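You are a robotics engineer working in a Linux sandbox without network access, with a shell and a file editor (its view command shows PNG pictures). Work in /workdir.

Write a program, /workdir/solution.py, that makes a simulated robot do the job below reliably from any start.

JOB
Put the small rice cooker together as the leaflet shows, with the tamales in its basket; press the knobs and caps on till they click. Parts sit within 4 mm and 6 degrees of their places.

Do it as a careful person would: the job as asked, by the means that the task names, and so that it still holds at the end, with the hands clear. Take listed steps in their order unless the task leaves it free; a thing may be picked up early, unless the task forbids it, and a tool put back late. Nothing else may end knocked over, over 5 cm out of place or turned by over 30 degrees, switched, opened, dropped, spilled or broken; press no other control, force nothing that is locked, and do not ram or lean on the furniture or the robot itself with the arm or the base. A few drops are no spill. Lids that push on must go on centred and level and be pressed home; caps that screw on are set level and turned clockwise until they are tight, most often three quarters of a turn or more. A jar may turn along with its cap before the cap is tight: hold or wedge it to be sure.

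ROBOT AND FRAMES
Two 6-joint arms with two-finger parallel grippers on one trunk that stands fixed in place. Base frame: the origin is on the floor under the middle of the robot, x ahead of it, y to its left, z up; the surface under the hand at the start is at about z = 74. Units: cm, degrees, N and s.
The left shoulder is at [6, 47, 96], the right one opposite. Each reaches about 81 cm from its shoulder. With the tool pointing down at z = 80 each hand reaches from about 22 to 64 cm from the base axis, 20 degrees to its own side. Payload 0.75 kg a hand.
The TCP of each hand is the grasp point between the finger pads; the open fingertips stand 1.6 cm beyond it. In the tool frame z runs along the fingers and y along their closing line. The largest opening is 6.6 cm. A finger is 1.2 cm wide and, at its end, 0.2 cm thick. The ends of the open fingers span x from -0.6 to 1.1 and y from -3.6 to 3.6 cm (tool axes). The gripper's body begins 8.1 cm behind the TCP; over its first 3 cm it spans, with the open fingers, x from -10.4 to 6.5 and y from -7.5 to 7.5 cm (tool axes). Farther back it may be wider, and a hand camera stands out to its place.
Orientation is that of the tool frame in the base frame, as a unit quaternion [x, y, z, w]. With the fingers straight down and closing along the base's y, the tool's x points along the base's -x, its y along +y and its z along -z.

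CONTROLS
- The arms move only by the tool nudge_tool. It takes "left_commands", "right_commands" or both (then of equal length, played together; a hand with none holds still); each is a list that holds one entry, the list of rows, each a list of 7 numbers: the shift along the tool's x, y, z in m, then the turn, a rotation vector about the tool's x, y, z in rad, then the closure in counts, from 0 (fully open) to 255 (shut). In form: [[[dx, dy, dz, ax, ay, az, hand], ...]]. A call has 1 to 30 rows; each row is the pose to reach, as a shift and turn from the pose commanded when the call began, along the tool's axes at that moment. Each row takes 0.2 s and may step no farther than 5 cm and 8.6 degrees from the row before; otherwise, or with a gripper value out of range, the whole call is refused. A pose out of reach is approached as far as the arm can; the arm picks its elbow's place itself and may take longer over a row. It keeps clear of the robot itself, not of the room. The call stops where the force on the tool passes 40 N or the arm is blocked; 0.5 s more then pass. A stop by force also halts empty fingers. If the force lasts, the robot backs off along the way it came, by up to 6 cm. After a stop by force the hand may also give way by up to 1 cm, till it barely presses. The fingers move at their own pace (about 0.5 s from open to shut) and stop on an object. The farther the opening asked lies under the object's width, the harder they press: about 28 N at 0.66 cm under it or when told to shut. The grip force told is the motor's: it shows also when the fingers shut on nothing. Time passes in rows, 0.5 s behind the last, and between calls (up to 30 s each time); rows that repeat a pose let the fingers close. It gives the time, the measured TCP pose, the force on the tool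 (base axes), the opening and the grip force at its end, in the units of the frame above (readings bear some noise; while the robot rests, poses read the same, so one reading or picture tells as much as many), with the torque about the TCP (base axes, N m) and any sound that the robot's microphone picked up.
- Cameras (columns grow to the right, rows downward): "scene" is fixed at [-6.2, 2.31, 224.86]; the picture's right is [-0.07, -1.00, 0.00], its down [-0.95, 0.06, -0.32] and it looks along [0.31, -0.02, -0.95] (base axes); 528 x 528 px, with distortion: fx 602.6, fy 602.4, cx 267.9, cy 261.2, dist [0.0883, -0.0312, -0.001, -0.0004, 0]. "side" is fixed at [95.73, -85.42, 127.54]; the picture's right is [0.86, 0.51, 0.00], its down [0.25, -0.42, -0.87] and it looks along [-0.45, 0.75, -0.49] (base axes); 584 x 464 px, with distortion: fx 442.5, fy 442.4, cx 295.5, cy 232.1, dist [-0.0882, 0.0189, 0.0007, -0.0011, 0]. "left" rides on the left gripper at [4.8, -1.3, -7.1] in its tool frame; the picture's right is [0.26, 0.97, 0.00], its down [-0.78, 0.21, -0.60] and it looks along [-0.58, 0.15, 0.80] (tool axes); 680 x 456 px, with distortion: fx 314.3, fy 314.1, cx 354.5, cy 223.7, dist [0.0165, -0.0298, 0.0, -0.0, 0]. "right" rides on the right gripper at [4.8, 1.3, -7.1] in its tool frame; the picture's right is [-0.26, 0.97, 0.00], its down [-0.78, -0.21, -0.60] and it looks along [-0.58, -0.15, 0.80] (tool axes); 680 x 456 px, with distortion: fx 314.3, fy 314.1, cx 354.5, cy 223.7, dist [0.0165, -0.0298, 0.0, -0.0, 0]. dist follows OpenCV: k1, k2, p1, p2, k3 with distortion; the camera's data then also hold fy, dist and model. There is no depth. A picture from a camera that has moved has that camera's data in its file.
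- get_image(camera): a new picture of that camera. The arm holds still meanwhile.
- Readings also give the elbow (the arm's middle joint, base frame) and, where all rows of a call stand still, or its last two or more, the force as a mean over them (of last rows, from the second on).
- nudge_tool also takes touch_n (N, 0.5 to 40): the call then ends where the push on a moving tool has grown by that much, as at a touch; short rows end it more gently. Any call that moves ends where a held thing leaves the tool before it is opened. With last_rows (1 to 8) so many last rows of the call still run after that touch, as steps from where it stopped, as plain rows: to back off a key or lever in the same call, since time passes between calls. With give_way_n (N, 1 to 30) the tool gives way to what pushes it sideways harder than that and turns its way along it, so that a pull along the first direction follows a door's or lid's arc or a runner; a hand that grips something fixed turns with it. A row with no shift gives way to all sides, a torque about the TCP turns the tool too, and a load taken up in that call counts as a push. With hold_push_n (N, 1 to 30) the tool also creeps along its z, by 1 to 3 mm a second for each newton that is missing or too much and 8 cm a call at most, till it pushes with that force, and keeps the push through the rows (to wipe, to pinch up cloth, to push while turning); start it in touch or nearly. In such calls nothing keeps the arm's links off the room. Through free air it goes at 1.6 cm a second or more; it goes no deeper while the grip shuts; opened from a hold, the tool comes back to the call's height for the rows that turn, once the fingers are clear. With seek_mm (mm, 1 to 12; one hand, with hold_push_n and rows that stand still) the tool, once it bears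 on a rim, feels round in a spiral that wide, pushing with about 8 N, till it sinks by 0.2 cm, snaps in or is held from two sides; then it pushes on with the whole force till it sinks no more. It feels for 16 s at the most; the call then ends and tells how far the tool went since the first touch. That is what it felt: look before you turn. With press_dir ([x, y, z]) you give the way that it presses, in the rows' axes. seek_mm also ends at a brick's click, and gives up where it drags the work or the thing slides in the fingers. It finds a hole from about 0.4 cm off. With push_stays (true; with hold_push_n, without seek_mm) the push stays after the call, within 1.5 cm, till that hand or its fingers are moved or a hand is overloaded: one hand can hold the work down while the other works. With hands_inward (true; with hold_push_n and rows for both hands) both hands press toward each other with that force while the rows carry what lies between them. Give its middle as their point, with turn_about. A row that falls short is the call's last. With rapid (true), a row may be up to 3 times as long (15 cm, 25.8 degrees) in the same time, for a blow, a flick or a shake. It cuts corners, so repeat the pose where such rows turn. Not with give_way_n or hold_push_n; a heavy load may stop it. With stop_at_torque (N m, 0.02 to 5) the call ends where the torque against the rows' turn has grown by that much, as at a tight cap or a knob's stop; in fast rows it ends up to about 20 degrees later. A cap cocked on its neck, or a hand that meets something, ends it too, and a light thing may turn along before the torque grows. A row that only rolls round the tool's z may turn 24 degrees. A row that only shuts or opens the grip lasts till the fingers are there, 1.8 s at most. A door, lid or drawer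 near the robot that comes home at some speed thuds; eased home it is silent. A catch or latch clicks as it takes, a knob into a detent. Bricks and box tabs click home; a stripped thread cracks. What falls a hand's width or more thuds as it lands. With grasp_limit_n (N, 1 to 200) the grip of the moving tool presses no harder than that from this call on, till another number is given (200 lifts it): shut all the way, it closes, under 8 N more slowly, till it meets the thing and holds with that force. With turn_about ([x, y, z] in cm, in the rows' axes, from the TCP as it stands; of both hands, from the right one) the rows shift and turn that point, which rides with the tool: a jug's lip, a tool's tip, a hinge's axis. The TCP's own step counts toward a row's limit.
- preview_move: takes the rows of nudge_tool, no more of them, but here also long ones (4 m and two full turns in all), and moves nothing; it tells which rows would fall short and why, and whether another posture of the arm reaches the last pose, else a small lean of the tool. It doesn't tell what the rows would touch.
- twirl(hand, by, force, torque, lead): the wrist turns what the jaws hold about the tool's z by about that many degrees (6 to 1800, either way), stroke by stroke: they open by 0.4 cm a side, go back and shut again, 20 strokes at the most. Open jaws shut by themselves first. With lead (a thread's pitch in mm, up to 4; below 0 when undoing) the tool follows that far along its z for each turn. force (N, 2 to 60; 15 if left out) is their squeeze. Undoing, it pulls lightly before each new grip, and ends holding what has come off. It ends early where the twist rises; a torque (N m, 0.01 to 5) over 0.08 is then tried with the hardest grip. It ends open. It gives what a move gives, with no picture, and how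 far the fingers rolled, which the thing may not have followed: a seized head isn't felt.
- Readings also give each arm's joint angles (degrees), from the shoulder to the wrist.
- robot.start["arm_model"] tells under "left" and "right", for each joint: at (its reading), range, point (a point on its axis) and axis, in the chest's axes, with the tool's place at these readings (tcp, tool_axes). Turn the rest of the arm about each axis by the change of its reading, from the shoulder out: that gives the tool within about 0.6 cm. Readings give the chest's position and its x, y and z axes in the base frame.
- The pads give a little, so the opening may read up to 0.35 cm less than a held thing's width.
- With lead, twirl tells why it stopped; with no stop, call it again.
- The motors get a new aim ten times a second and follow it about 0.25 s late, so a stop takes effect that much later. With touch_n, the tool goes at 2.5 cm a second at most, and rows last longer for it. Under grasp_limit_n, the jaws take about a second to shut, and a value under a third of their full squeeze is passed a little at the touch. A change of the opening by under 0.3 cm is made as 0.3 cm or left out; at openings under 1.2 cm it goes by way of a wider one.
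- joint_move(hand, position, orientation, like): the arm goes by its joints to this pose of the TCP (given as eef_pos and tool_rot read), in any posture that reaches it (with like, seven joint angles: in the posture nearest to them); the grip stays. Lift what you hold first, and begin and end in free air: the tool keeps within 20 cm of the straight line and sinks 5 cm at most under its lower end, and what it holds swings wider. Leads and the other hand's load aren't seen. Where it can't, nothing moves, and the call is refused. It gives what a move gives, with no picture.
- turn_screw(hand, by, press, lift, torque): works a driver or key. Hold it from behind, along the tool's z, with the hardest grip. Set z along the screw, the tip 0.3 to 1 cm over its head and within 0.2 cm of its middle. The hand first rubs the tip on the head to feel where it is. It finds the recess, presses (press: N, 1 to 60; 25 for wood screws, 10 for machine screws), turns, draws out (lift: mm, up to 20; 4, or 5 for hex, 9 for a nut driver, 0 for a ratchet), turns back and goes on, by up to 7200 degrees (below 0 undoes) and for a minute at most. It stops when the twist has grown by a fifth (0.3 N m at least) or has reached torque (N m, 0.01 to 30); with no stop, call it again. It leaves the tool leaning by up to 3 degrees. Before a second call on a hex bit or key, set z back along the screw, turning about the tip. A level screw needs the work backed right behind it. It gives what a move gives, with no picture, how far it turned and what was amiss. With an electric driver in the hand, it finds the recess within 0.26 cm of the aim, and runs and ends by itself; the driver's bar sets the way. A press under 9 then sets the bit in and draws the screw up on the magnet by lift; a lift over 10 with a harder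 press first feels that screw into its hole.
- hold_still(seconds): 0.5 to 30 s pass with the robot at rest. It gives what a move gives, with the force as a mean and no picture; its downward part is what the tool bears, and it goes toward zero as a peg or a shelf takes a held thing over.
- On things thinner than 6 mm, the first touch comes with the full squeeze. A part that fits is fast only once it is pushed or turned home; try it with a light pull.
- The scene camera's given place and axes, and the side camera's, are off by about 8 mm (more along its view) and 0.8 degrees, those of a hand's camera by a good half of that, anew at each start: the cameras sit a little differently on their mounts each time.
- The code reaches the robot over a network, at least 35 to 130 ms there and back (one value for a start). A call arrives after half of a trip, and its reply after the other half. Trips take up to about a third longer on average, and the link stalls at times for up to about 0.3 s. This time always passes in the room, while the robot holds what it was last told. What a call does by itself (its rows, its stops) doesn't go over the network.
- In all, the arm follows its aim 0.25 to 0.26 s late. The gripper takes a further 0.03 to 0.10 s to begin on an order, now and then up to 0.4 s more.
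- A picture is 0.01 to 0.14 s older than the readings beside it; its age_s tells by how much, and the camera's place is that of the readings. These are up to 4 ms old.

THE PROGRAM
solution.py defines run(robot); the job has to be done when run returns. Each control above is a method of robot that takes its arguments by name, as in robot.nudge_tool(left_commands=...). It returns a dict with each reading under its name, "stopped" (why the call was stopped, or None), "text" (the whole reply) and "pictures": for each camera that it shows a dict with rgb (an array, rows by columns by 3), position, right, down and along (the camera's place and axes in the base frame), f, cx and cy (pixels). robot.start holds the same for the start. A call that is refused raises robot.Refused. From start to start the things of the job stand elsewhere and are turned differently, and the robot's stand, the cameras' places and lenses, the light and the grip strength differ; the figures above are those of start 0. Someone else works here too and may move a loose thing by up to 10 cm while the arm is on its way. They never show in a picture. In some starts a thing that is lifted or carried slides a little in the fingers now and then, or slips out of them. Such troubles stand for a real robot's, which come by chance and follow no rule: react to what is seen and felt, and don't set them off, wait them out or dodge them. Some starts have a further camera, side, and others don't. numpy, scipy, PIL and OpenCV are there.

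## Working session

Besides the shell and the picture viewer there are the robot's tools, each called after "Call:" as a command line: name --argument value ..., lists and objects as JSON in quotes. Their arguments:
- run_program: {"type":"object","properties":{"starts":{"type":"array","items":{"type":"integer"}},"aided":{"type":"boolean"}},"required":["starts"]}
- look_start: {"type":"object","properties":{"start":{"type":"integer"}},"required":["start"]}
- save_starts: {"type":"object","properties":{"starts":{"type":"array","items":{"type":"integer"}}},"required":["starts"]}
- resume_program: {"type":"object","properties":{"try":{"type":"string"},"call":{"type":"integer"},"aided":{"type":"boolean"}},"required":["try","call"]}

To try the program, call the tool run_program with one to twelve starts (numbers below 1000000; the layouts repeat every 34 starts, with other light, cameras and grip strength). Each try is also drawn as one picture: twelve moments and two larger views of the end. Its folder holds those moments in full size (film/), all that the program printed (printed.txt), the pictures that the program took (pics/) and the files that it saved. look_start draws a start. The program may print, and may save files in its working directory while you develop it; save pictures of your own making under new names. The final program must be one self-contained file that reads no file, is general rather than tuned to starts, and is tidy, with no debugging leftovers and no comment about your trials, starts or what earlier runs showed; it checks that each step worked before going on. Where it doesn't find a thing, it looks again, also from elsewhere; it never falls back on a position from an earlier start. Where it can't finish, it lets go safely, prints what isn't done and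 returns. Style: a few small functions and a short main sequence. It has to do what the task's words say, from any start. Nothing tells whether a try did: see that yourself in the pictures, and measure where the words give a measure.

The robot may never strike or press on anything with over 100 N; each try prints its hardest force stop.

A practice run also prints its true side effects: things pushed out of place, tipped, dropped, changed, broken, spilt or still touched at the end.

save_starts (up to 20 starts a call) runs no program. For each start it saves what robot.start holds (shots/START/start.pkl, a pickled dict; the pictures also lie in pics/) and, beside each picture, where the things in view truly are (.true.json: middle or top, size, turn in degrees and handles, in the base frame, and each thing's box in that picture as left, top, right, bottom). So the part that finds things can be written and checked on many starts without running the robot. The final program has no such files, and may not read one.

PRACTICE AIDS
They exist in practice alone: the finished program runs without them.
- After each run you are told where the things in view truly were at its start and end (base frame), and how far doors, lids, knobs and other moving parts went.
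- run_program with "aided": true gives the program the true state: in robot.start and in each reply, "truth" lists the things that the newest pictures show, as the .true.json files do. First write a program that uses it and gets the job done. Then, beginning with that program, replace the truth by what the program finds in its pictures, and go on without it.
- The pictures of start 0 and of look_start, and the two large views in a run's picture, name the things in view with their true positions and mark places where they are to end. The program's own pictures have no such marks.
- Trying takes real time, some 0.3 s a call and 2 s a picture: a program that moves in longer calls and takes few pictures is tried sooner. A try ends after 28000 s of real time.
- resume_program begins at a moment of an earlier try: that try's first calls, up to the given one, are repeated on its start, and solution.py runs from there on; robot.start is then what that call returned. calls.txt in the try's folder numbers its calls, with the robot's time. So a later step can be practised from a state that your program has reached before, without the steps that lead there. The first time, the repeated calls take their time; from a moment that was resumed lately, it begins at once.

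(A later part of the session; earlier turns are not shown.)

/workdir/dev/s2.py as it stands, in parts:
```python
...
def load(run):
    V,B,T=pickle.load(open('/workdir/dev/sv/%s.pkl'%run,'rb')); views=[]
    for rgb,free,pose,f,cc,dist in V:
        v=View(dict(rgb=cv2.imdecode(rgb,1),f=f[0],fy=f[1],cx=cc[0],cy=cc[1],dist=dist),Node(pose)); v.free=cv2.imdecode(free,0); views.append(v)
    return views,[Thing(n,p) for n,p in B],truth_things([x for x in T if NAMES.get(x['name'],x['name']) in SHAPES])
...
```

```bash
cd /workdir; cat dev/score.py dev/lg.sh; python dev/score.py 015; for s in 4 6 14 25 7 20; do echo == $s; grep -aE "TROUBLE|ALL DONE|plan|Error|Trouble" runs/015_start$s/printed.txt | cut -c1-150; done
```

```text
"""true errors of the parts against their bases, from an aided log: score.py RUN [trace start name]"""
import sys,glob,pickle,numpy as np
N={'small cooker body':'body','small inner pot':'pot','steamer basket':'basket','rice paddle':'paddle'}
def rot(a): a=np.radians(a); return np.array([[np.cos(a),-np.sin(a),0],[np.sin(a),np.cos(a),0],[0,0,1]])
def wrap(a,p): return (a+p/2)%p-p/2
# centre offsets in the base's frame
P={'timer knob':('body',(-2.6,-12.9,-.8),0),'button cap':('body',(2.6,-12.9,-.9),0),'pot':('body',(0,0,3.0),0),'basket':('pot',(0,0,6.4),180),'tamale':('basket',(0,4.24,-.1),180),
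'inner lid':('basket',(0,0,4.4),0),'outer lid':('inner lid',(0,0,-.4),360),'float valve':('outer lid',(-5.5,0,.5),0),'vent cap':('outer lid',(5.5,0,1.3),0),'lid knob':('inner lid',(0,0,2.7),0),
'paddle holder':('body',(9.3,-8.4,1.2),0),'drip cup':('body',(-9.3,-8.4,1.9),0),'paddle':('paddle holder',(0,0,6.0),180)}
def errors(T):
    """T: name -> list of truth"""
    out={}; b=T['body'][0]
    for n,(base,off,per) in P.items():
        if n not in T or base not in T: continue
        B=T[base][0]; c=np.array(B['centre'])+(rot(b['yaw'])@[.15,2.7,0] if base=='body' else 0); yaw=B['yaw'] if base in('basket','outer lid') else b['yaw']
        for x in T[n]:
            d=rot(yaw).T@(x['centre']-c); k=n
            if n=='tamale': l=int(np.clip(round(d[1]/4.24),-1,1)); d=d-np.array(off)*[1,l,1]; k='tamale%d'%l
            else: d=d-off
            if np.linalg.norm(d)<2.5: out[k]=(d,wrap(x['yaw']-yaw-47.9*(n=='paddle'),per) if per else 0,x['tilt'])
    return out
def states(log):
    T={}
    for i,(n,k,o,t) in enumerate(log):
        now={}
        for x in o.get('truth') or []: now.setdefault(N.get(x['name'],x['name']),[]).append(x)
        T.update(now); yield i,T,now
if __name__=='__main__':
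  for run in sorted(glob.glob('/workdir/runs/%s_start%s'%(sys.argv[1],sys.argv[2] if len(sys.argv)>2 else '*'))):
    log=pickle.load(open(run+'/log.pkl','rb')); E={}; last=None
    for i,T,now in states(log):
        if 'body' not in T: continue
        e={k:v for k,v in errors(T).items() if k.rstrip('-01') in now and P[k.rstrip('-01')][0] in now}; E.update(e)
        if len(sys.argv)>3:
            s=' '.join('%s(%.1f %.1f %.1f|%d T%d)'%(k[:2]+k[-2:],*v[0],v[1],v[2]) for k,v in e.items() if k.rstrip('-01') in sys.argv[3].split(','))
            if s and s!=last: print(i,s); last=s
    print(run.split('start')[1].ljust(4),len(E),' '.join('%s %.1f%s%s'%(k[:2]+k[-1],10*np.linalg.norm(v[0]),'/%d'%v[1] if abs(v[1])>2.5 else '','/T%d'%v[2] if v[2]>1 else '') for k,v in E.items() if np.linalg.norm(v[0])>.25 or abs(v[1])>2.5 or v[2]>1))
#!/bin/bash
# lg.sh run from to
grep -v '^$' runs/$1/printed.txt | awk -v a=$2 -v b=$3 '{n=substr($1,2,length($1)-2)+0; if(n>=a&&n<=b)print}' | sed -E 's/ +/ /g; s/\[ /[/g; s/ \]/]/g' | cut -c1-${4:-170}
14   15 
20   15 ta1 0.7/3
25   15 
4    15 
6    15 pae 0.0/-2
7    1 
== 4
[37] plan body left 0.02 (array([59.,  6.]), np.float64(-70.0))  tilt 30.0 lean 0.0 -3.8 1.3
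[50] TROUBLE the left arm was stopped: stopped in row 4 (left hand): the force on the tool passed its limit at 40 N (the readings are from after the s
[53] plan body left 0.27 (array([54.,  6.]), np.float64(-30.0))  tilt 35.0 lean 0.0 -4.0 -8.4
[57] TROUBLE the body is not where it was
[70] plan body right 0.11 (array([54.,  6.]), np.float64(-31.0))  tilt 40.0 lean 0.0 -3.8 -6.3
[85] TROUBLE the right arm was stopped: stopped in row 4 (right hand): the force on the tool passed its limit at 40 N (the readings are from after the
[88] plan timer knob right 0.0 True  tilt 20.0 lean 0.0 0.0 -0.0
[164] plan button cap left 0.52 True  tilt 50.0 lean 0.0 0.0 -0.5
[187] plan pot left 0.0 True  tilt 20.0 lean 0.0 0.4 -4.8
[221] plan basket right 0.13 True  tilt 45.0 lean 0.0 0.0 -6.0
[254] plan tamale left 2.6 True  tilt 20.0 lean 0.0 0.0 -1.0
[280] plan tamale left 2.62 True engaged tilt 20.0 lean 0.0 0.0 -1.0
[308] plan tamale left 2.99 True  tilt 25.0 lean 7.0 0.1 0.1
[338] plan tamale left 3.19 True  tilt 20.0 lean 0.0 0.0 1.0
[365] plan inner lid right 0.27 True  tilt 50.0 lean 0.0 0.0 -0.1
[399] plan outer lid left 0.26 True  tilt 35.0 lean 0.0 0.0 -0.3
[428] plan float valve left 0.2 True  tilt 30.0 lean 0.0 0.0 0.0
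[451] TROUBLE no arm can take the vent cap to its place
[458] plan vent cap right 1.63 True  tilt 55.0 lean 0.0 0.0 -0.5
[484] plan lid knob left 0.03 True  tilt 30.0 lean 0.0 0.0 -0.1
[508] TROUBLE the body is not where it was
[518] plan paddle holder right 0.05 True  tilt 35.0 lean 0.0 0.0 -0.0
[540] plan drip cup right 0.01 True  tilt 25.0 lean 0.0 0.0 -0.0
[560] plan paddle right 0.33 True  tilt 60.0 lean 0.0 0.0 0.2
ALL DONE []
== 6
[37] plan body left 0.26 (array([49.,  4.]), np.float64(-47.0))  tilt 40.0 lean 0.0 -3.9 5.2
[46] TROUBLE the left arm was stopped: stopped in row 4 (left hand): the force on the tool passed its limit at 40 N (the readings are from after the s
[51] TROUBLE the left arm was stopped: stopped in row 2 (left hand): the arm was blocked; the commanded pose is now the measured one
[61] plan body left 0.09 (array([47.,  7.]), np.float64(-40.0))  tilt 25.0 lean 0.0 -4.0 -7.3
[85] plan timer knob right 0.0 True  tilt 20.0 lean 0.0 -0.0 0.0
[124] plan button cap left 0.06 True  tilt 35.0 lean 0.0 0.0 -0.0
[149] plan pot left 0.0 True  tilt 20.0 lean 0.0 0.4 -6.9
[183] plan basket right 0.02 True  tilt 30.0 lean 0.0 0.0 -5.1
[215] plan tamale left 2.05 True  tilt 5.0 lean 0.0 0.1 -0.3
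[249] plan tamale left 2.74 True  tilt 20.0 lean 0.0 0.0 -1.0
[275] plan tamale left 5.99 True  tilt 35.0 lean 0.0 0.4 2.3
[310] plan inner lid right 0.15 True  tilt 40.0 lean 0.0 0.0 0.1
[345] plan outer lid left 0.13 True  tilt 20.0 lean 0.0 0.0 -0.0
[374] plan float valve left 0.15 True  tilt 0.0 lean 0.0 0.0 0.2
[395] plan vent cap right 0.08 True  tilt 40.0 lean 0.0 -0.0 -0.2
[418] plan lid knob left 0.0 True  tilt 20.0 lean 0.0 0.0 -0.0
[430] TROUBLE the body is not where it was
[445] plan lid knob left 0.06 True  tilt 30.0 lean 0.0 0.0 0.2
[470] TROUBLE the body is not where it was
[479] plan paddle holder right 0.0 True  tilt 20.0 lean 0.0 0.0 0.0
[500] plan drip cup left 0.0 True  tilt 20.0 lean 0.0 0.0 -0.0
[521] plan paddle right 0.21 True  tilt 50.0 lean 0.0 0.0 0.0
ALL DONE ['basket']
== 14
[37] plan timer knob left 0.0 True  tilt 20.0 lean 0.0 0.0 -0.0
[60] plan button cap left 0.0 True  tilt 20.0 lean 0.0 0.0 -0.0
[88] plan pot left 0.02 True  tilt 30.0 lean 0.0 0.4 -0.2
[118] plan basket right 0.0 True  tilt 20.0 lean 0.0 0.0 -7.7
[150] plan tamale left 3.96 True  tilt 40.0 lean 14.0 0.2 1.4
[180] plan tamale left 3.04 True  tilt 35.0 lean 7.0 0.1 0.3
[208] plan tamale left 8.3 (array([42., 23.]), np.float64(-120.0))  tilt 0.0 lean 0.0 -13.3 -0.3
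[226] plan tamale left 4.58 True  tilt 30.0 lean 0.0 0.4 -1.2
[250] plan inner lid right 0.02 True  tilt 30.0 lean 0.0 0.0 -0.1
[291] plan outer lid left 0.66 True  tilt 45.0 lean 0.0 0.0 -0.5
[322] plan float valve left 0.17 True  tilt 25.0 lean 0.0 0.0 -0.1
[343] plan vent cap right 0.0 True  tilt 20.0 lean 0.0 -0.0 -0.0
[366] plan lid knob left 0.08 True  tilt 40.0 lean 0.0 0.0 -0.2
[392] TROUBLE the body is not where it was
[402] plan paddle holder right 0.0 True  tilt 20.0 lean 0.0 0.0 0.0
[424] plan drip cup right 0.31 True  tilt 50.0 lean 0.0 0.0 0.3
[446] plan paddle right 2.53 True  tilt 60.0 lean 0.0 0.0 0.1
ALL DONE []
== 25
[37] plan timer knob right 0.0 True  tilt 20.0 lean 0.0 0.0 -0.0
[65] plan button cap left 0.0 True  tilt 20.0 lean 0.0 -0.0 -0.0
[89] plan pot left 0.05 True  tilt 35.0 lean 0.0 0.4 1.0
[119] plan basket right 0.0 True  tilt 20.0 lean 0.0 0.0 -7.1
[147] plan tamale left 4.35 True  tilt 40.0 lean 14.0 0.2 1.4
[172] plan basket right 0.0 True engaged tilt 20.0 lean 0.0 0.0 -7.1
[195] plan tamale left 3.28 True  tilt 40.0 lean 7.0 0.1 -0.6
[199] TROUBLE the tamale is not where it was
[207] plan tamale left 3.53 True  tilt 40.0 lean 7.0 0.1 0.6
[232] plan tamale left 7.51 (array([33.,  8.]), np.float64(90.0))  tilt 0.0 lean 0.0 -13.5 -0.3
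[249] plan tamale right 3.81 True  tilt 25.0 lean 0.0 0.5 -0.1
[275] plan inner lid right 0.02 True  tilt 30.0 lean 0.0 0.0 -0.1
[287] TROUBLE the right arm was stopped: stopped in row 5 (right hand): the held thing left the tool; the commanded pose is now the measured one
[297] plan basket right 0.0 True engaged tilt 20.0 lean 0.0 0.0 -7.1
[318] plan inner lid right 0.06 True  tilt 30.0 lean 0.0 0.0 -0.1
[351] plan outer lid left 0.63 True  tilt 40.0 lean 0.0 0.0 -0.3
[385] plan float valve left 7.2 (array([34.,  7.]), np.float64(150.0))  tilt 105.0 lean 90.0 -17.2 0.0
[401] plan float valve left 1.34 True  tilt 45.0 lean 0.0 0.0 0.0
[423] plan vent cap right 0.0 True  tilt 20.0 lean 0.0 0.0 -0.0
[447] plan lid knob left 0.12 True  tilt 40.0 lean 0.0 0.0 -0.3
[472] TROUBLE the body is not where it was
[482] plan paddle holder right 0.0 True  tilt 20.0 lean 0.0 -0.0 0.0
[504] plan drip cup right 0.26 True  tilt 45.0 lean 0.0 0.0 -0.4
[524] plan paddle right 0.17 True  tilt 45.0 lean 0.0 0.0 0.4
ALL DONE []
== 7
[37] plan body left 0.0 (array([43., -3.]), np.float64(-19.0))  tilt 20.0 lean 0.0 -3.9 -6.5
[58] plan timer knob right 0.0 True  tilt 20.0 lean 0.0 -0.0 -0.0
[81] TROUBLE no arm can take the button cap to its place
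[88] TROUBLE no arm can take the button cap to its place
[94] TROUBLE no arm can take the button cap to its place
[100] TROUBLE no arm can take the button cap to its place
[106] TROUBLE no arm can take the button cap to its place
[112] TROUBLE no arm can take the button cap to its place
[118] TROUBLE no arm can take the button cap to its place
[124] TROUBLE no arm can take the button cap to its place
[130] TROUBLE no arm can take the button cap to its place
    raise Trouble(f"the {steps[0].name} could not be put in its place")
<run_path>.Trouble: the button cap could not be put in its place
== 20
[37] plan timer knob right 0.01 True  tilt 15.0 lean 0.0 0.0 -0.0
[75] plan pot left 0.09 (array([56., 26.]), np.float64(0.0))  tilt 20.0 lean 0.0 -3.5 -5.7
[91] plan button cap left 0.19 True  tilt 35.0 lean 0.0 0.0 -0.2
[116] plan pot left 0.02 True  tilt 30.0 lean 0.0 0.4 -0.2
[147] plan basket right 0.0 True  tilt 20.0 lean 0.0 0.0 8.2
[181] plan tamale left 4.01 True  tilt 40.0 lean 14.0 0.2 1.4
[209] plan tamale left 3.07 True  tilt 35.0 lean 7.0 0.1 0.3
[245] plan tamale left 8.36 (array([48., 26.]), np.float64(60.0))  tilt 0.0 lean 0.0 -13.3 -0.3
[263] plan tamale left 4.66 True  tilt 30.0 lean 0.0 0.4 -2.2
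[290] plan inner lid right 0.02 True  tilt 30.0 lean 0.0 0.0 -0.1
[323] plan outer lid left 0.46 True  tilt 35.0 lean 0.0 -0.0 -0.2
[356] plan float valve left 0.18 True  tilt 25.0 lean 0.0 0.0 -0.1
[378] plan vent cap right 0.0 True  tilt 20.0 lean 0.0 0.0 -0.0
[402] plan lid knob left 0.08 True  tilt 40.0 lean 0.0 0.0 -0.3
[425] TROUBLE the body is not where it was
[435] plan paddle holder right 0.0 True  tilt 20.0 lean 0.0 0.0 0.0
[456] plan drip cup right 0.91 True  tilt 55.0 lean 0.0 -0.0 -0.3
[481] plan paddle right 0.09 True  tilt 40.0 lean 0.0 0.0 0.4
ALL DONE []
```

```bash
cd /workdir; dev/lg.sh 015_start4 37 88 220; echo; dev/lg.sh 015_start6 37 85 220
```

```text
[37] find drip cup 0.66
[37] find vent cap 0.61
[37] find button cap 0.7
[37] find float valve 0.58
[37] find paddle holder 0.74
[37] find lid knob 0.6
[37] find paddle 0.66
[37] find timer knob 0.66
[37] find tamale 0.69
[37] find paddle socket 0.54
[37] find valve socket 0.6
[37] find tamale 0.7
[37] find tamale 0.69
[37] checkpoint 37 t=63
[37] plan body left 0.02 (array([59., 6.]), np.float64(-70.0)) tilt 30.0 lean 0.0 -3.8 1.3
[40] pick body 0.66/0.21 | err [0. 0. 0.] T0 dy0
[42] pick body 0.64/0.35 | err [0. 0. 0.] T0 dy0
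[43] grip 1.41 33.0 [0.11 0.02 -0.05]
[45] held body 0.52/0.30 | err [0. 0. 0.] T1 dy0 hand [-0.02 -0.07 0.04] [-0.4 -1.3 -0.2]
[47] held body 0.57/0.34 | err [0. 0. 0.] T0 dy0 hand [-0.02 -0.08 0.04] [0.1 -3. 0.9]
[50] TROUBLE the left arm was stopped: stopped in row 4 (left hand): the force on the tool passed its limit at 40 N (the readings are from after the stop); the commanded pose is now the measured one
[53] checkpoint 53 t=106
[53] plan body left 0.27 (array([54., 6.]), np.float64(-30.0)) tilt 35.0 lean 0.0 -4.0 -8.4
[57] pick body 0.11/0.18 | err [0. 0. 0.] T0 dy0
[57] TROUBLE the body is not where it was
[64] inspect body 0.26/0.29 | err [0. 0. 0.] T0 dy0
[70] search body 2 0.71
[70] checkpoint 70 t=147
[70] plan body right 0.11 (array([54., 6.]), np.float64(-31.0)) tilt 40.0 lean 0.0 -3.8 -6.3
[73] pick body 0.74/0.40 | err [0. 0. 0.] T0 dy0
[76] pick body 0.65/0.37 | err [0. 0. 0.] T0 dy0
[77] grip 1.47 33.2 [0.09 0.01 -0.01]
[79] held body 0.61/0.33 | err [0. 0. 0.] T0 dy0 hand [-0. 0.07 -0.03] [-0.1 -1.3 -0.2]
[82] held body 0.43/0.14 | err [0. 0. 0.] T5 dy0 hand [-0.03 0.06 -0.] [-1.9 -1.1 1.8]
[85] TROUBLE the right arm was stopped: stopped in row 4 (right hand): the force on the tool passed its limit at 40 N (the readings are from after the stop); the commanded pose is now the measured one
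[88] checkpoint 88 t=179
[88] plan timer knob right 0.0 True tilt 20.0 lean 0.0 0.0 -0.0

[37] find drip cup 0.7
[37] find vent cap 0.73
[37] find button cap 0.51
[37] find float valve 0.49
[37] find paddle holder 0.72
[37] find lid knob 0.64
[37] find paddle 0.59
[37] find timer knob 0.64
[37] find tamale 0.64
[37] find paddle socket 0.65
[37] find valve socket 0.58
[37] find tamale 0.54
[37] find tamale 0.48
[37] checkpoint 37 t=64
[37] plan body left 0.26 (array([49., 4.]), np.float64(-47.0)) tilt 40.0 lean 0.0 -3.9 5.2
[40] pick body 0.72/0.40 | err [0. 0. 0.] T0 dy0
[42] pick body 0.61/0.35 | err [0. 0. 0.] T0 dy0
[43] grip 1.43 32.8 [-0.03 0.19 -0.21]
[45] held body 0.36/0.09 | err [0. 0. 0.] T2 dy0 hand [0. 0.16 0.04] [-0.2 -0. -0.1]
[46] TROUBLE the left arm was stopped: stopped in row 4 (left hand): the force on the tool passed its limit at 40 N (the readings are from after the stop); the commanded pose is now the measured one
[50] held body 0.26/0.09 | err [0. 0. 0.] T1 dy0 hand [0.03 0.11 0.04] [0.1 -0.7 -0.4]
[51] TROUBLE the left arm was stopped: stopped in row 2 (left hand): the arm was blocked; the commanded pose is now the measured one
[55] held body 0.40/0.15 | err [0. 0. 0.] T6 dy0 hand [0.12 0.14 0.09] [-2.2 -1.9 3.1]
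[61] checkpoint 61 t=126
[61] plan body left 0.09 (array([47., 7.]), np.float64(-40.0)) tilt 25.0 lean 0.0 -4.0 -7.3
[65] pick body 0.72/0.43 | err [0. 0. 0.] T0 dy0
[68] pick body 0.69/0.30 | err [0. 0. 0.] T0 dy0
[69] grip 1.49 33.1 [0.02 -0.05 -0.05]
[71] held body 0.62/0.28 | err [0. 0. 0.] T2 dy0 hand [-0.01 -0.04 -0.05] [1. -1.7 -0.9]
[74] held body 0.52/0.27 | err [0. 0. 0.] T8 dy0 hand [0.07 -0.09 0.22] [9.3 -2.6 -4.2]
[85] inspect body 0.73/0.42 | err [0. 0. 0.] T0 dy0
[85] checkpoint 85 t=165
[85] plan timer knob right 0.0 True tilt 20.0 lean 0.0 -0.0 0.0
```

```bash
cd /workdir; cat > dev/tr.py <<'E'
"""tr.py run a b [name]: raw readings per call"""
import sys,pickle,numpy as np
np.set_printoptions(precision=1,suppress=True,linewidth=200)
log=pickle.load(open('/workdir/runs/%s/log.pkl'%sys.argv[1],'rb')); nm=sys.argv[4:] 
for i in range(int(sys.argv[2]),int(sys.argv[3])+1):
    n,k,o,t=log[i]
    tr=' '.join('%s y%d T%d z%s'%(x['centre'],x['yaw'],x['tilt'],x['foot_top_z']) for x in o.get('truth') or [] if any(m in x['name'] for m in nm))
    if n!='nudge_tool': print(i,n,k,tr); continue
    h='left' if 'left_commands' in k else 'right'
    print(i,h,len(k[h+'_commands'][0]),'t%.0f'%o['t'],np.array(o[h+'_eef_pos']),'F',np.array(o[h+'_contact_force']),'op',o[h+'_opening'],(o['stopped'] or '')[:60],o.get('heard') or '',tr)
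E
python dev/tr.py 015_start4 42 53 body;python dev/tr.py 015_start4 77 87 body; echo; python dev/tr.py 015_start6 42 61 body; python dev/tr.py 015_start6 69 80 body;  python dev/tr.py 015_start7 42 55 body
```

```text
42 get_image {'camera': 'left'} [57.4, 4.3, 79.7] y-91 T0 z[74.0, 85.5]
43 left 2 t93 [51.7  2.9 84.8] F [-1.4  2.5  3.8] op 1.41   [57.4, 4.3, 79.7] y-90 T0 z[74.0, 85.5]
44 left 7 t95 [51.3  3.2 85.2] F [ -0.6   1.  -12.6] op 1.41   [56.9, 4.6, 79.9] y-90 T1 z[73.9, 85.9]
45 get_image {'camera': 'left'} [56.9, 4.6, 79.9] y-90 T1 z[73.9, 85.9]
46 left 6 t98 [51.1  1.9 84.9] F [ 26.6 -22.  -14.1] op 1.43   [56.2, 5.0, 79.8] y-73 T0 z[74.0, 85.5]
47 get_image {'camera': 'left'} [56.2, 5.0, 79.8] y-73 T0 z[74.0, 85.5]
48 left 5 t100 [50.9  1.8 85.2] F [ 12.1 -10.5 -18.9] op 1.41   [55.7, 5.1, 79.9] y-69 T1 z[73.9, 85.9]
49 left 2 t101 [51.   1.5 85.5] F [ 21.  -18.6 -11.5] op 3.59   [55.6, 5.1, 79.7] y-69 T0 z[74.0, 85.5]
50 left 8 t102 [50.7  2.  84.8] F [-2.1  1.7  0. ] op 3.59 stopped in row 4 (left hand): the force on the tool passed i  [55.6, 5.1, 79.7] y-69 T0 z[74.0, 85.5]
51 left 2 t103 [50.7  2.  84.9] F [-1.4  0.8 -0.1] op 3.59   [55.6, 5.1, 79.7] y-69 T0 z[74.0, 85.5]
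52 left 8 t105 [49.7  3.7 89.2] F [ 9.3 -9.5 -1. ] op 3.59   [55.6, 5.1, 79.7] y-69 T0 z[74.0, 85.5]
53 right 2 t106 [ 22.  -27.8 106.3] F [-1.7 -0.7  0. ] op 6.59   [55.6, 5.1, 79.7] y-69 T0 z[74.0, 85.5]
77 right 2 t164 [54.1  2.5 84.4] F [-11.7 -10.7   1.1] op 1.47   [59.0, -2.6, 79.7] y-72 T0 z[74.0, 85.5]
78 right 7 t166 [53.8  2.2 84.4] F [ 16.   15.  -12.2] op 1.45   [58.7, -2.9, 79.8] y-72 T0 z[74.0, 85.5]
79 get_image {'camera': 'right'} [58.7, -2.9, 79.8] y-72 T0 z[74.0, 85.5]
80 right 9 t169 [45.4  4.  87.7] F [  9.5   9.8 -16.9] op 1.47   [51.8, 3.0, 82.4] y-34 T6 z[75.0, 89.8]
81 right 2 t170 [45.7  4.4 87.3] F [ 18.7  18.4 -13. ] op 1.49   [52.3, 3.7, 82.2] y-33 T5 z[75.5, 89.0]
82 get_image {'camera': 'right'} [52.3, 3.7, 82.2] y-33 T5 z[75.4, 89.0]
83 right 5 t172 [45.3  4.5 84.7] F [ 21.3  22.2 -12.2] op 1.47   [52.3, 3.7, 79.9] y-32 T1 z[73.9, 86.0]
84 right 2 t173 [45.5  4.5 84.8] F [ 23.2  21.  -10.8] op 3.57   [52.2, 3.8, 79.7] y-32 T0 z[74.0, 85.5]
85 right 7 t175 [45.7  3.6 84.3] F [-7.  -6.5 -0.8] op 3.57 stopped in row 4 (right hand): the force on the tool passed   [52.2, 3.8, 79.7] y-32 T0 z[74.0, 85.5]
86 left 2 t176 [ 21.9  28.1 106.1] F [-0.2  0.1 -0.7] op 6.59   [52.2, 3.8, 79.7] y-32 T0 z[74.0, 85.5]
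87 right 2 t177 [45.7  3.7 84.3] F [-0.5  0.1  1. ] op 3.57   [52.2, 3.8, 79.7] y-32 T0 z[74.0, 85.5]

42 get_image {'camera': 'left'} [51.2, 4.1, 79.7] y93 T0 z[74.0, 85.5]
43 left 2 t95 [41.2  9.7 84. ] F [-4.5  4.8  4.7] op 1.43   [50.9, 3.9, 79.7] y91 T0 z[74.0, 85.5]
44 left 7 t97 [41.2  9.8 84.8] F [  3.5  -2.6 -13.1] op 1.42   [50.6, 4.0, 80.2] y90 T2 z[73.8, 86.6]
45 get_image {'camera': 'left'} [50.6, 4.0, 80.2] y90 T2 z[73.8, 86.6]
46 left 8 t102 [40.  10.4 85.1] F [-8.1  8.4 -1.8] op 1.42 stopped in row 4 (left hand): the force on the tool passed i  [49.5, 5.0, 80.3] y91 T4 z[73.5, 87.1]
47 left 2 t103 [40.  10.4 85.1] F [-6.4  7.  -1.9] op 1.42   [49.5, 4.9, 80.3] y91 T4 z[73.5, 87.1]
48 left 7 t106 [40.2 10.6 86.2] F [  2.   -1.8 -13.2] op 1.42   [49.4, 5.1, 80.8] y89 T7 z[73.1, 88.6]
49 left 8 t108 [42.9 15.2 84.2] F [ 15.1 -18.8 -17.9] op 1.42   [48.6, 4.9, 79.9] y59 T1 z[73.9, 85.8]
50 get_image {'camera': 'left'} [48.6, 4.9, 79.9] y59 T1 z[73.9, 85.8]
51 left 2 t110 [43.3 15.2 84.2] F [ 1.   1.1 -4.9] op 1.42 stopped in row 2 (left hand): the arm was blocked; the comma  [48.7, 4.8, 79.8] y58 T0 z[73.9, 85.7]
52 left 2 t111 [43.3 15.2 84.2] F [-1.6  0.8 -3.1] op 1.42   [48.7, 4.8, 79.8] y58 T0 z[73.9, 85.7]
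53 left 6 t114 [42.9 15.5 85.4] F [  1.9  -0.9 -13.4] op 1.4   [48.2, 5.3, 80.4] y57 T4 z[73.5, 87.3]
54 left 2 t115 [43.1 15.7 86. ] F [  7.8  -9.8 -13.3] op 1.46   [48.1, 5.5, 80.7] y56 T6 z[73.4, 88.0]
55 get_image {'camera': 'left'} [48.1, 5.5, 80.7] y56 T6 z[73.4, 88.0]
56 left 6 t118 [43.3 15.6 85.2] F [  4.4  -7.  -12.9] op 1.54   [48.4, 5.1, 80.3] y56 T3 z[73.7, 86.8]
57 left 7 t120 [43.4 15.5 84.9] F [-1.6  0.9 -3.4] op 1.55   [48.6, 4.9, 80.1] y57 T2 z[73.8, 86.4]
58 left 5 t121 [43.3 15.6 84.3] F [-7.4  7.1 -4. ] op 1.48   [48.6, 4.9, 79.8] y57 T0 z[74.0, 85.7]
59 left 2 t122 [43.5 15.4 84.5] F [-3.1  3.5  0.5] op 3.58   [48.6, 4.9, 79.7] y57 T0 z[74.0, 85.5]
60 left 8 t125 [40.6 14.3 88.8] F [ 4.  -5.7 -3.4] op 3.58   [48.6, 4.9, 79.7] y57 T0 z[74.0, 85.5]
61 right 2 t126 [ 22.  -27.9 106.1] F [ 0.6  0.2 -0.4] op 6.6   [48.6, 4.9, 79.7] y57 T0 z[74.0, 85.5]
69 left 2 t140 [39.2  3.4 85. ] F [-6.9  8.   1.5] op 1.49   [48.6, 4.9, 79.7] y57 T0 z[74.0, 85.5]
70 left 6 t142 [39.   3.8 85.5] F [  2.7  -2.6 -13.3] op 1.49   [48.4, 5.2, 80.0] y57 T2 z[73.8, 86.1]
71 get_image {'camera': 'left'} [48.4, 5.2, 80.0] y57 T2 z[73.8, 86.1]
72 left 17 t147 [43.7 14.9 94.6] F [-12.6   8.  -11.8] op 1.66   [44.6, 5.6, 87.3] y-36 T10 z[78.9, 95.7]
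73 left 5 t149 [43.8 14.5 88. ] F [ 2.7  0.9 -3.7] op 1.66   [44.4, 5.0, 80.9] y-38 T8 z[73.0, 88.9]
74 get_image {'camera': 'left'} [44.4, 5.0, 80.9] y-39 T8 z[73.0, 88.9]
75 left 8 t152 [43.5 14.9 85.7] F [ 11.6  -4.8 -10. ] op 1.63   [44.4, 4.7, 79.9] y-38 T1 z[73.9, 85.8]
76 left 2 t153 [43.7 14.8 85.5] F [10.5 -5.  -8.2] op 1.64   [44.5, 4.6, 79.7] y-38 T0 z[74.0, 85.5]
77 left 2 t154 [44.1 14.3 87.2] F [ 8.2 -5.9 -2.2] op 3.64   [44.6, 4.6, 79.7] y-38 T0 z[74.0, 85.5]
78 left 7 t156 [45.4 15.9 91.7] F [-0.4 -0.1 -3.7] op 3.64   [44.6, 4.6, 79.7] y-38 T0 z[74.0, 85.5]
79 left 2 t157 [45.4 15.9 91.8] F [-1.3  0.5 -3.1] op 3.64   [44.6, 4.6, 79.7] y-38 T0 z[74.0, 85.5]
80 right 2 t158 [ 22.  -27.9 106.1] F [ 0.  -0.5  0.6] op 6.6   [44.6, 4.6, 79.7] y-38 T0 z[74.0, 85.5]
42 left 2 t94 [38.8  4.5 84.9] F [-7.4  7.7  1.1] op 4.42   [45.3, -3.4, 79.7] y1 T0 z[74.0, 85.5]
43 get_image {'camera': 'left'} [45.3, -3.4, 79.7] y1 T0 z[74.0, 85.5]
44 left 2 t96 [38.8  4.5 84.9] F [-7.3  8.   0.3] op 1.41   [45.3, -3.4, 79.7] y1 T0 z[74.0, 85.5]
45 left 7 t98 [38.8  4.7 85.5] F [  1.8  -2.4 -13.2] op 1.38   [45.0, -3.1, 80.1] y0 T2 z[73.7, 86.4]
46 get_image {'camera': 'left'} [45.0, -3.1, 80.1] y0 T2 z[73.7, 86.4]
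47 left 7 t100 [38.3  5.1 87.5] F [-8.9 10.6 -8.4] op 1.57   [42.6, -3.5, 81.2] y-14 T7 z[73.6, 88.7]
48 get_image {'camera': 'left'} [42.6, -3.5, 81.2] y-14 T7 z[73.6, 88.7]
49 left 8 t103 [38.   5.2 85. ] F [ 15.3 -12.1 -10.1] op 1.57   [41.8, -4.2, 79.7] y-17 T0 z[74.0, 85.5]
50 left 2 t104 [37.8  4.6 87. ] F [ 0.8  0.6 -4.3] op 3.58   [41.8, -4.3, 79.7] y-17 T0 z[74.0, 85.5]
51 left 7 t106 [39.1  5.9 91.7] F [-0.3 -0.5 -4.9] op 3.58   [41.8, -4.3, 79.7] y-17 T0 z[74.0, 85.5]
52 left 2 t107 [39.1  5.9 91.8] F [-0.6 -0.8 -4.2] op 3.58   [41.8, -4.3, 79.7] y-17 T0 z[74.0, 85.5]
53 right 2 t108 [ 21.7 -27.5 106.2] F [-0.1 -0.5  0.3] op 6.59   [41.8, -4.3, 79.7] y-17 T0 z[74.0, 85.5]
54 left 16 t112 [ 29.9  19.2 104.8] F [ 6.7 -4.4  3.1] op 3.58   [41.8, -4.3, 79.7] y-17 T0 z[74.0, 85.5]
55 left 2 t113 [ 29.9  19.2 104.8] F [ 5.  -3.9  1.2] op 6.56   [41.8, -4.3, 79.7] y-17 T0 z[74.0, 85.5]
```

```bash
cd /workdir; dev/lg.sh 015_start4 89 164 150 | grep -v cooker; dev/lg.sh 015_start6 86 124 150 | grep -v cooker
```

```text
[92] pick timer knob 0.63/0.35 | err [-0.48 -0.05 -0.4] T0
[94] pick timer knob 0.61/0.22 | err [-0.55 -0.2 -0.36] T0
[95] grip 2.56 32.7 [0.24 -0.05 -0.02]
[97] held timer knob 0.50/0.08 | err [-0.5 -0.32 -0.34] T1 hand [-0.12 -0.02 -0.1] [0. -0. -0.]
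[100] held timer knob 0.55/0.08 | err [-0.27 -0.23 -0.08] T1 hand [-0.11 -0.02 -0.11] [0.1 -0.2 -0.]
[100] over timer knob 0.00/0.08 off [0.17 -0.07 3.66] t0.9 y0.0 | err [-0.27 -0.23 -0.08] T1 z7.9 hand [-0.11 -0.02 -0.11] [0.1 -0.2 -0.]
[102] held timer knob 0.59/0.06 | err [-0.25 -0.19 -0.06] T1 hand [-0.1 -0.02 -0.11] [0.1 -0.3 -0.]
[102] over timer knob 0.00/0.06 off [-0.1 0.13 2.17] t0.3 y0.0 | err [-0.25 -0.19 -0.06] T1 z6.4 hand [-0.1 -0.02 -0.11] [0.1 -0.3 -0.]
[105] peck [0.24 0.01 0.65] of 0.78 F 2.7 [0.0, 2.3, 11.1]
[108] peck [-0. 0.01 0.66] of 0.78 F -1.2 [-3.8, -5.1, 9.3]
[111] peck [0.04 -0.09 0.64] of 0.78 F -3.3 [-3.3, -4.0, 5.2]
[114] held timer knob 0.58/0.07 | err [-0.25 -0.19 -0.07] T5 hand [-0.13 -0.02 -0.08] [0.1 0.2 -0.1]
[114] over timer knob 0.00/0.07 off [0.16 -0.09 3.26] t0.5 y0.0 | err [-0.25 -0.19 -0.07] T5 z7.3 hand [-0.13 -0.02 -0.08] [0.1 0.2 -0.1]
[116] held timer knob 0.57/0.05 | err [-0.21 -0.13 -0.1] T4 hand [-0.14 -0.02 -0.07] [0.2 0.6 -0.1]
[116] over timer knob 0.00/0.05 off [0.08 0.01 2.23] t0.5 y0.0 | err [-0.21 -0.13 -0.1] T4 z6.3 hand [-0.14 -0.02 -0.07] [0.2 0.6 -0.1]
[119] peck [0.07 0.04 0.63] of 0.78 F 1.8 [-2.2, 0.1, 9.3]
[122] peck [0.03 -0.03 0.64] of 0.78 F 3.4 [-3.0, -2.4, 10.1]
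[125] peck [-0.15 -0.02 0.61] of 0.78 F 1.5 [-2.7, -4.6, 6.2]
[128] held timer knob 0.58/0.06 | err [-0.15 -0.18 -0.1] T4 hand [-0.15 -0.02 -0.07] [0.1 1.2 -0.1]
[128] over timer knob 0.00/0.06 off [-0.04 0.06 3.43] t0.5 y0.0 | err [-0.15 -0.18 -0.1] T4 z7.5 hand [-0.15 -0.02 -0.07] [0.1 1.2 -0.1]
[130] held timer knob 0.55/0.06 | err [-0.11 -0.11 -0.02] T3 hand [-0.15 -0.02 -0.07] [0.1 1.4 -0.1]
[130] over timer knob 0.00/0.06 off [0.17 -0.11 2.2] t0.3 y0.0 | err [-0.11 -0.11 -0.02] T3 z6.3 hand [-0.15 -0.02 -0.07] [0.1 1.4 -0.1]
[133] peck [0.04 0.07 0.62] of 0.78 F 1.4 [-4.5, -4.6, 6.7]
[136] peck [0.13 0. 0.63] of 0.78 F -1.3 [-3.7, -5.1, 8.2]
[139] peck [0. 0.01 0.61] of 0.78 F 2.0 [-2.1, -1.3, 9.6]
[142] held timer knob 0.54/0.06 | err [-0.04 -0.13 -0.12] T6 hand [-0.17 -0.03 -0.03] [0.1 2. -0.1]
[142] over timer knob 0.00/0.06 off [-0.02 -0.09 3.3] t0.5 y0.0 | err [-0.04 -0.13 -0.12] T6 z7.4 hand [-0.17 -0.03 -0.03] [0.1 2. -0.1]
[144] held timer knob 0.54/0.05 | err [-0.03 -0.14 -0.06] T6 hand [-0.17 -0.03 -0.03] [0.2 2.6 -0.1]
[144] over timer knob 0.00/0.05 off [0.07 -0.18 2.07] t1.0 y0.0 | err [-0.03 -0.14 -0.06] T6 z6.1 hand [-0.17 -0.03 -0.03] [0.2 2.6 -0.1]
[147] peck [-0.04 0.11 0.49] of 0.78 F 3.1 [0.4, 2.0, 7.0]
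[150] peck [0.11 0.05 0.59] of 0.78 F 1.8 [-1.0, -0.8, 9.4]
[153] peck [0.03 0.06 0.45] of 0.78 F -3.4 [-0.7, 0.7, 4.4]
[156] down timer knob 0.00 off [-0.03 0.12 0.31] t0.4 y0.0 hand [-0.17 -0.03 -0.03] [0.2 2.6 -0.1]
[157] push 8 [0.02 0.07 0.07] [-5.9, -5.0, 15.5]
[158] push 15 [0.01 0.06 0.03] [-6.1, -5.4, 21.8]
[159] push 21 [0.01 0.04 -0.02] [-3.0, -1.4, 25.8]
[160] heard snap
[160] push 27 [-0.19 -0. -0.67] [4.5, 9.3, 28.3]
[164] placed timer knob 0.41/0.44 off [-0.17 -0.11 -0.04] t0.1 y0.0 | err [-0.05 -0.17 0.11] T0 z4.0
[164] final timer knob 0.00 off [-0.18 -0.13 -0.01] t0.0 y0.0 | err [-0.1 -0.19 0.14] T0 z4.0
[164] checkpoint 164 t=294
[164] plan button cap left 0.52 True tilt 50.0 lean 0.0 0.0 -0.5
[89] pick timer knob 0.43/0.49 | err [-0. 0.03 -0.04] T0
[91] pick timer knob 0.45/0.26 | err [0.07 0.02 -0.08] T0
[92] grip 2.54 32.3 [-0.05 -0.05 -0.11]
[94] held timer knob 0.50/0.09 | err [0.06 0.03 -0.07] T0 hand [-0.04 -0. 0.02] [0. -0.1 -0.]
[98] held timer knob 0.48/0.05 | err [0.03 0.02 0.01] T0 hand [-0.03 -0. 0.03] [-0. -0.1 -0.]
[98] over timer knob 0.00/0.05 off [0.1 0.04 3.35] t0.2 y0.0 | err [0.03 0.02 0.01] T0 z7.3 hand [-0.03 -0. 0.03] [-0. -0.1 -0.]
[100] held timer knob 0.52/0.02 | err [-0.08 0.04 -0.05] T1 hand [-0.04 -0. 0.03] [-0.1 -0.2 -0.]
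[100] over timer knob 0.00/0.02 off [0.02 -0.32 1.88] t0.8 y0.0 | err [-0.08 0.04 -0.05] T1 z5.9 hand [-0.04 -0. 0.03] [-0.1 -0.2 -0.]
[103] peck [0.29 0.37 0.85] of 0.7800000000000142 F 2.9 [0.4, 4.5, 12.9]
[106] peck [0.13 0.05 0.67] of 0.7800000000000142 F 2.4 [0.5, 1.8, 11.4]
[109] peck [0.09 0.03 0.59] of 0.7800000000000142 F 1.8 [0.3, 1.2, 10.6]
[112] held timer knob 0.41/0.06 | err [-0.02 -0. -0.14] T10 hand [-0.05 -0.01 0.06] [-0.1 0.1 -0.]
[112] over timer knob 0.00/0.06 off [0.04 0.01 3.29] t0.7 y0.0 | err [-0.02 -0. -0.14] T10 z7.1 hand [-0.05 -0.01 0.06] [-0.1 0.1 -0.]
[114] held timer knob 0.46/0.02 | err [-0.02 0.07 -0.09] T9 hand [-0.06 -0.02 0.08] [-0. 0.4 -0.]
[114] over timer knob 0.00/0.02 off [0.12 0. 2.03] t0.2 y0.0 | err [-0.02 0.07 -0.09] T9 z5.9 hand [-0.06 -0.02 0.08] [-0. 0.4 -0.]
[117] peck [0.17 -0.08 0.23] of 0.7800000000000142 F 2.8 [-1.6, -1.8, 2.6]
[118] down timer knob 0.00 off [0.1 0.08 0.08] t0.3 y0.0 hand [-0.06 -0.02 0.08] [-0. 0.4 -0.]
[119] push 8 [0.08 -0. -0.] [0.9, -1.5, 12.5]
[120] heard snap
[120] push 15 [0.03 -0.02 -0.17] [2.1, 2.5, 18.7]
[124] placed timer knob 0.62/0.56 off [-0. -0.04 -0.01] t0.0 y0.0 | err [-0. 0.01 -0.04] T0 z4.0
[124] final timer knob 0.00 off [-0. -0.04 -0.] t0.0 y0.0 | err [0.02 0. -0.03] T0 z4.0
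[124] checkpoint 124 t=226
[124] plan button cap left 0.06 True tilt 35.0 lean 0.0 0.0 -0.0
```

```bash
cd /workdir; dev/lg.sh 015_start14 366 402 150; dev/lg.sh 015_start6 418 445 150;  dev/lg.sh 015_start25 147 320 150 | grep -v -e cooker -e peck -e over
```

```text
[366] cooker 0.52 0.61
[366] placed vent cap 0.69/0.60 off [-0.03 -0.06 -0.01] t0.0 y0.0 | err [-0.02 0.1 0.73] T0 z2.4
[366] final vent cap 0.00 off [-0.02 -0.07 0.] t0.3 y0.0 | err [-0.02 0.09 0.74] T0 z2.4
[366] checkpoint 366 t=581
[366] plan lid knob left 0.08 True tilt 40.0 lean 0.0 0.0 -0.2
[370] pick lid knob 0.58/0.63 | err [-0.17 -0.43 -0.01] T0
[372] pick lid knob 0.61/0.69 | err [-0.16 -0.43 -0.] T0
[373] grip 3.63 33.5 [0.05 0.13 0.01]
[375] held lid knob 0.57/0.68 | err [-0.08 -0.45 0.04] T1 hand [-0.01 -0. -0.02] [0. 0.2 -0.]
[378] cooker 0.0 0.57
[378] held lid knob 0.56/0.60 | err [0.04 -0.02 -0.] T0 hand [0. -0. -0.02] [0.1 0.2 -0.1]
[378] over lid knob 0.00/0.60 off [0.22 0.15 3.45] t0.3 y0.0 | err [0.03 -0.01 0.05] T0 z7.6 hand [0. -0. -0.02] [0.1 0.2 -0.1]
[380] cooker 0.0 0.48
[380] held lid knob 0.57/0.61 | err [0.02 -0.11 -0.03] T1 hand [0. -0. -0.02] [0.2 0.3 -0.2]
[380] over lid knob 0.00/0.61 off [-0.01 -0.16 1.93] t0.7 y0.0 | err [0.01 -0.1 0.03] T1 z6.0 hand [0. -0. -0.02] [0.2 0.3 -0.2]
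[383] peck [0.06 -0.01 0.83] of 0.8999999999999858 F -0.3 [-2.4, 1.4, 4.3]
[386] peck [0.06 -0.03 0.05] of 0.8999999999999858 F 0.3 [0.4, -2.8, 3.7]
[386] down lid knob 0.00 off [0.04 0.06 0.05] t0.3 y0.0 hand [0. -0. -0.02] [0.2 0.3 -0.2]
[387] push 8 [0.1 -0.02 -0.] [-0.9, 0.1, 12.8]
[388] heard snap
[388] push 15 [0.05 0.09 -0.1] [-0.1, 0.8, 13.6]
[392] cooker 0.0 0.0
[392] TROUBLE the body is not where it was
[400] inspect body 0.70/0.49 | err [0. 0. 0.] T0 dy0
[402] inspect lid knob 0.60/0.56 | err [0.05 -0.1 0.] T0
[402] checkpoint 402 t=634
[402] plan paddle holder right 0.0 True tilt 20.0 lean 0.0 0.0 0.0
[418] cooker 0.0 0.59
[418] placed vent cap 0.72/0.61 off [0. 0.01 0.] t0.0 y0.0 | err [0.02 -0.01 0.76] T0 z2.4
[418] final vent cap 0.00 off [0. 0.03 -0.] t0.2 y0.0 | err [0.02 -0. 0.75] T0 z2.4
[418] checkpoint 418 t=682
[418] plan lid knob left 0.0 True tilt 20.0 lean 0.0 0.0 -0.0
[422] pick lid knob 0.59/0.73 | err [-0.07 0.08 0.02] T0
[424] pick lid knob 0.56/0.61 | err [-0.07 0.07 0.03] T0
[425] grip 3.62 33.6 [0.19 0.08 0.03]
[427] held lid knob 0.57/0.62 | err [-0.12 0.06 -0.04] T0 hand [-0.01 -0. -0.01] [-0.1 -0.1 0.]
[430] cooker 0.0 0.28
[430] TROUBLE the body is not where it was
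[434] held lid knob 0.55/0.47 | err [-0.06 0.12 -0.01] T0 hand [0. -0. -0.01] [-0.2 -0.3 0.1]
[445] inspect body 0.67/0.29 | err [0. 0. 0.] T0 dy0
[445] checkpoint 445 t=726
[445] plan lid knob left 0.06 True tilt 30.0 lean 0.0 0.0 0.2
[147] placed basket 0.74/0.62 off [0.06 0.06 -0.08] t0.3 y0.3 | err [0.08 -0.09 -0.05] T0 dy-0 z8.6
[147] final basket 0.28 off [0.07 0.04 -0.02] t0.0 y0.3 | err [0.08 -0.09 0.01] T0 dy-0 z8.6
[147] checkpoint 147 t=240
[147] plan tamale left 4.35 True tilt 40.0 lean 14.0 0.2 1.4
[151] pick tamale 0.63/0.16 | err [0.03 -0.23 -0.04] T0 dy-0
[153] pick tamale 0.62/0.11 | err [0.11 -0.23 -0.03] T0 dy-0
[154] grip 2.69 4.9 [0.1 -0.08 -0.01]
[156] held tamale 0.65/0.09 | err [0.2 -0.19 -0.18] T2 dy-0 hand [-0.05 0.03 0.05] [0.3 0.1 0.3]
[161] held tamale 0.74/0.26 | err [0.09 -0.1 0.06] T15 dy-1 hand [-0.03 0.02 0.04] [0.6 0.8 0.5]
[164] held tamale 0.52/0.14 | err [0.03 -0.07 0.08] T15 dy-2 hand [-0.03 0.01 0.04] [0.9 0.9 0.6]
[166] down tamale 0.00 off [0.03 0.05 0.27] t13.9 y0.3 hand [-0.03 0.01 0.04] [0.9 0.9 0.6]
[168] held tamale 0.60/0.11 | err [0.06 -0.1 -0.09] T15 dy-1 hand [-0.03 0.01 0.13] [0.6 1.1 0.8]
[172] placed tamale 0.72/0.20 off [0.11 0.1 -0.05] t0.5 y1.2 | err [0.07 0.04 -0.13] T0 dy0 z1.2
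[172] final tamale 0.44 off [0.13 0.11 -0.03] t0.1 y1.2 | err [0.09 0.05 -0.11] T0 dy0 z1.2
[172] checkpoint 172 t=279
[172] plan basket right 0.0 True engaged tilt 20.0 lean 0.0 0.0 -7.1
[176] pick basket 0.68/0.45 | err [0.04 0.04 -0.04] T0 dy-0
[178] pick basket 0.68/0.39 | err [0.07 0.03 -0.03] T0 dy-0
[179] grip 0.27 33.3 [-0.01 -0.02 -0.05]
[181] held basket 0.67/0.29 | err [-0.04 -0.09 0.05] T1 dy0 hand [-0.04 0. -0.03] [0.5 0.9 -0.3]
[185] held basket 0.66/0.46 | err [0.02 -0.1 0.] T1 dy1 hand [-0.05 0.01 -0.02] [0.7 0.7 -0.5]
[189] held basket 0.65/0.47 | err [-0.01 -0.03 -0.] T1 dy1 hand [-0.06 0. -0.01] [0.1 0.9 -0.5]
[195] placed basket 0.73/0.63 off [0.08 0.08 -0.05] t0.7 y0.1 | err [0.01 -0.14 -0.02] T0 dy1 z8.6
[195] final basket 0.42 off [0.12 0.1 -0.01] t0.3 y0.3 | err [0.03 -0.13 0.02] T0 dy1 z8.6
[195] checkpoint 195 t=314
[195] plan tamale left 3.28 True tilt 40.0 lean 7.0 0.1 -0.6
[199] pick tamale 0.04/0.00 | err [1.34 6.2 -0.13] T0 dy-4
[199] TROUBLE the tamale is not where it was
[207] search tamale 2 0.68
[207] checkpoint 207 t=337
[207] plan tamale left 3.53 True tilt 40.0 lean 7.0 0.1 0.6
[210] pick tamale 0.70/0.29 | err [0.02 -0.17 -0.14] T0 dy-1
[212] pick tamale 0.64/0.18 | err [0.04 -0.21 -0.12] T0 dy-1
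[213] grip 2.65 5.5 [0.06 0.09 -0.1]
[215] held tamale 0.68/0.33 | err [-0.03 -0.29 -0.16] T1 dy-0 hand [-0.01 0.03 0.03] [0.4 -0.5 0.4]
[221] held tamale 0.63/0.14 | err [0.1 -0.13 -0.15] T7 dy-1 hand [0.01 0.03 0.04] [0.4 -0.4 0.5]
[224] held tamale 0.66/0.09 | err [0.07 -0.1 -0.18] T7 dy-0 hand [0.01 0.03 0.03] [0.4 -0.4 0.5]
[226] down tamale 0.00 off [-0.02 0.02 0.13] t7.1 y0.5 hand [0.01 0.03 0.03] [0.4 -0.4 0.5]
[228] held tamale 0.69/0.16 | err [0.09 -0.07 -0.15] T7 dy-0 hand [0.03 0.03 0.06] [0.3 -1. 0.5]
[232] placed tamale 0.69/0.15 off [-0.01 0.01 -0.02] t0.1 y1.0 | err [0.06 -0.04 -0.14] T0 dy-0 z1.2
[232] placed tamale 0.71/0.15 off [0.06 0.08 -0.06] t0.4 y1.5 | err [0.08 0.12 -0.14] T0 dy-0 z1.2
[232] final tamale 0.20 off [-0.01 -0. 0.01] t0.3 y1.0 | err [0.07 -0.05 -0.11] T0 dy0 z1.2
[232] checkpoint 232 t=377
[232] plan tamale left 7.51 (array([33., 8.]), np.float64(90.0)) tilt 0.0 lean 0.0 -13.5 -0.3
[237] pick tamale 0.74/0.28 | err [-0.08 -0.22 -0.05] T0 dy0
[239] pick tamale 0.69/0.60 | err [-0.08 -0.25 -0.03] T0 dy0
[240] grip 2.65 5.7 [-0.06 0.06 -0.08]
[242] held tamale 0.57/0.51 | err [-0.01 -0.28 -0.11] T0 dy1 hand [-0.02 -0.01 0.02] [-0.1 -0.3 -0.5]
[245] held tamale 0.54/0.56 | err [0.04 -0.14 -0.23] T2 dy1 hand [0.02 -0.01 0.03] [-0.1 -0.8 -0.5]
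[249] checkpoint 249 t=413
[249] plan tamale right 3.81 True tilt 25.0 lean 0.0 0.5 -0.1
[253] pick tamale 0.54/0.39 | err [0.06 -0.17 -0.08] T0 dy0
[255] pick tamale 0.64/0.33 | err [0.07 -0.12 -0.12] T0 dy0
[256] grip 2.69 4.0 [0.2 0.24 0.05]
[258] held tamale 0.58/0.50 | err [0.19 -0.1 -0.15] T0 dy0 hand [-0.04 0.01 0.] [0.3 -1. 0.2]
[264] held tamale 0.62/0.18 | err [0.06 -0.12 -0.06] T1 dy0 hand [-0.07 0.04 -0.08] [0.3 0. 0.1]
[267] held tamale 0.63/0.14 | err [0.13 -0.06 -0.08] T2 dy-0 hand [-0.07 0.05 -0.11] [0.1 0.1 -0.]
[269] down tamale 0.00 off [0.02 0.07 0.36] t0.5 y0.4 hand [-0.07 0.05 -0.11] [0.1 0.1 -0.]
[271] held tamale 0.66/0.07 | err [0.1 -0.06 -0.16] T1 dy-0 hand [-0.07 0.04 -0.05] [-0.1 -0.5 0.]
[275] placed tamale 0.69/0.32 off [-0.02 0.12 -0.05] t0.9 y0.6 | err [-0.04 0.01 -0.15] T0 dy-0 z1.2
[275] placed tamale 0.68/0.26 off [-0.06 -0.02 -0.06] t0.4 y0.8 | err [-0.06 0.02 -0.14] T0 dy-1 z1.2
[275] placed tamale 0.70/0.42 off [-0.04 0.03 -0.02] t0.3 y1.3 | err [0.06 -0.02 -0.14] T0 dy1 z1.2
[275] final tamale 0.31 off [-0.02 0.11 -0.01] t0.3 y0.6 | err [-0.02 0. -0.11] T0 dy-0 z1.2
[275] checkpoint 275 t=452
[275] plan inner lid right 0.02 True tilt 30.0 lean 0.0 0.0 -0.1
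[280] pick inner lid 0.49/0.32 | err [0.4 0.34 -0.12] T0
[283] pick inner lid 0.55/0.13 | err [0.37 0.34 -0.11] T0
[284] grip 1.52 33.1 [0.03 0.08 -0.09]
[286] held inner lid 0.55/0.11 | err [0.15 0.33 -0.18] T0 hand [0.09 0.03 -0.03] [-0.1 -0.7 0.1]
[287] TROUBLE the right arm was stopped: stopped in row 5 (right hand): the held thing left the tool; the commanded pose is now the measured one
[297] search inner lid 2 0.58
[297] checkpoint 297 t=492
[297] plan basket right 0.0 True engaged tilt 20.0 lean 0.0 0.0 -7.1
[300] pick basket 0.56/0.37 | err [0.12 -0.03 -0.05] T0 dy-1
[302] pick basket 0.57/0.37 | err [0.11 -0.02 -0.05] T0 dy-0
[303] grip 0.27 32.9 [0.08 0.02 0.04]
[305] held basket 0.55/0.29 | err [0.06 0.02 -0.16] T1 dy-0 hand [0.04 -0.04 0.03] [1.2 0.6 1.5]
[308] held basket 0.68/0.45 | err [0.07 0.05 -0.11] T1 dy-0 hand [0.04 -0.04 0.03] [1.4 0.6 1.4]
[312] held basket 0.66/0.46 | err [0.09 0.06 -0.1] T1 dy0 hand [0.03 -0.04 0.04] [1.4 0.6 2.]
[318] placed basket 0.69/0.55 off [0.16 0.22 -0.06] t1.0 y0.6 | err [0.19 0.3 -0.03] T0 dy0 z8.6
[318] final basket 0.84 off [0.21 0.25 -0.01] t0.4 y0.9 | err [0.21 0.3 0.02] T0 dy0 z8.6
[318] checkpoint 318 t=522
[318] plan inner lid right 0.06 True tilt 30.0 lean 0.0 0.0 -0.1
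```

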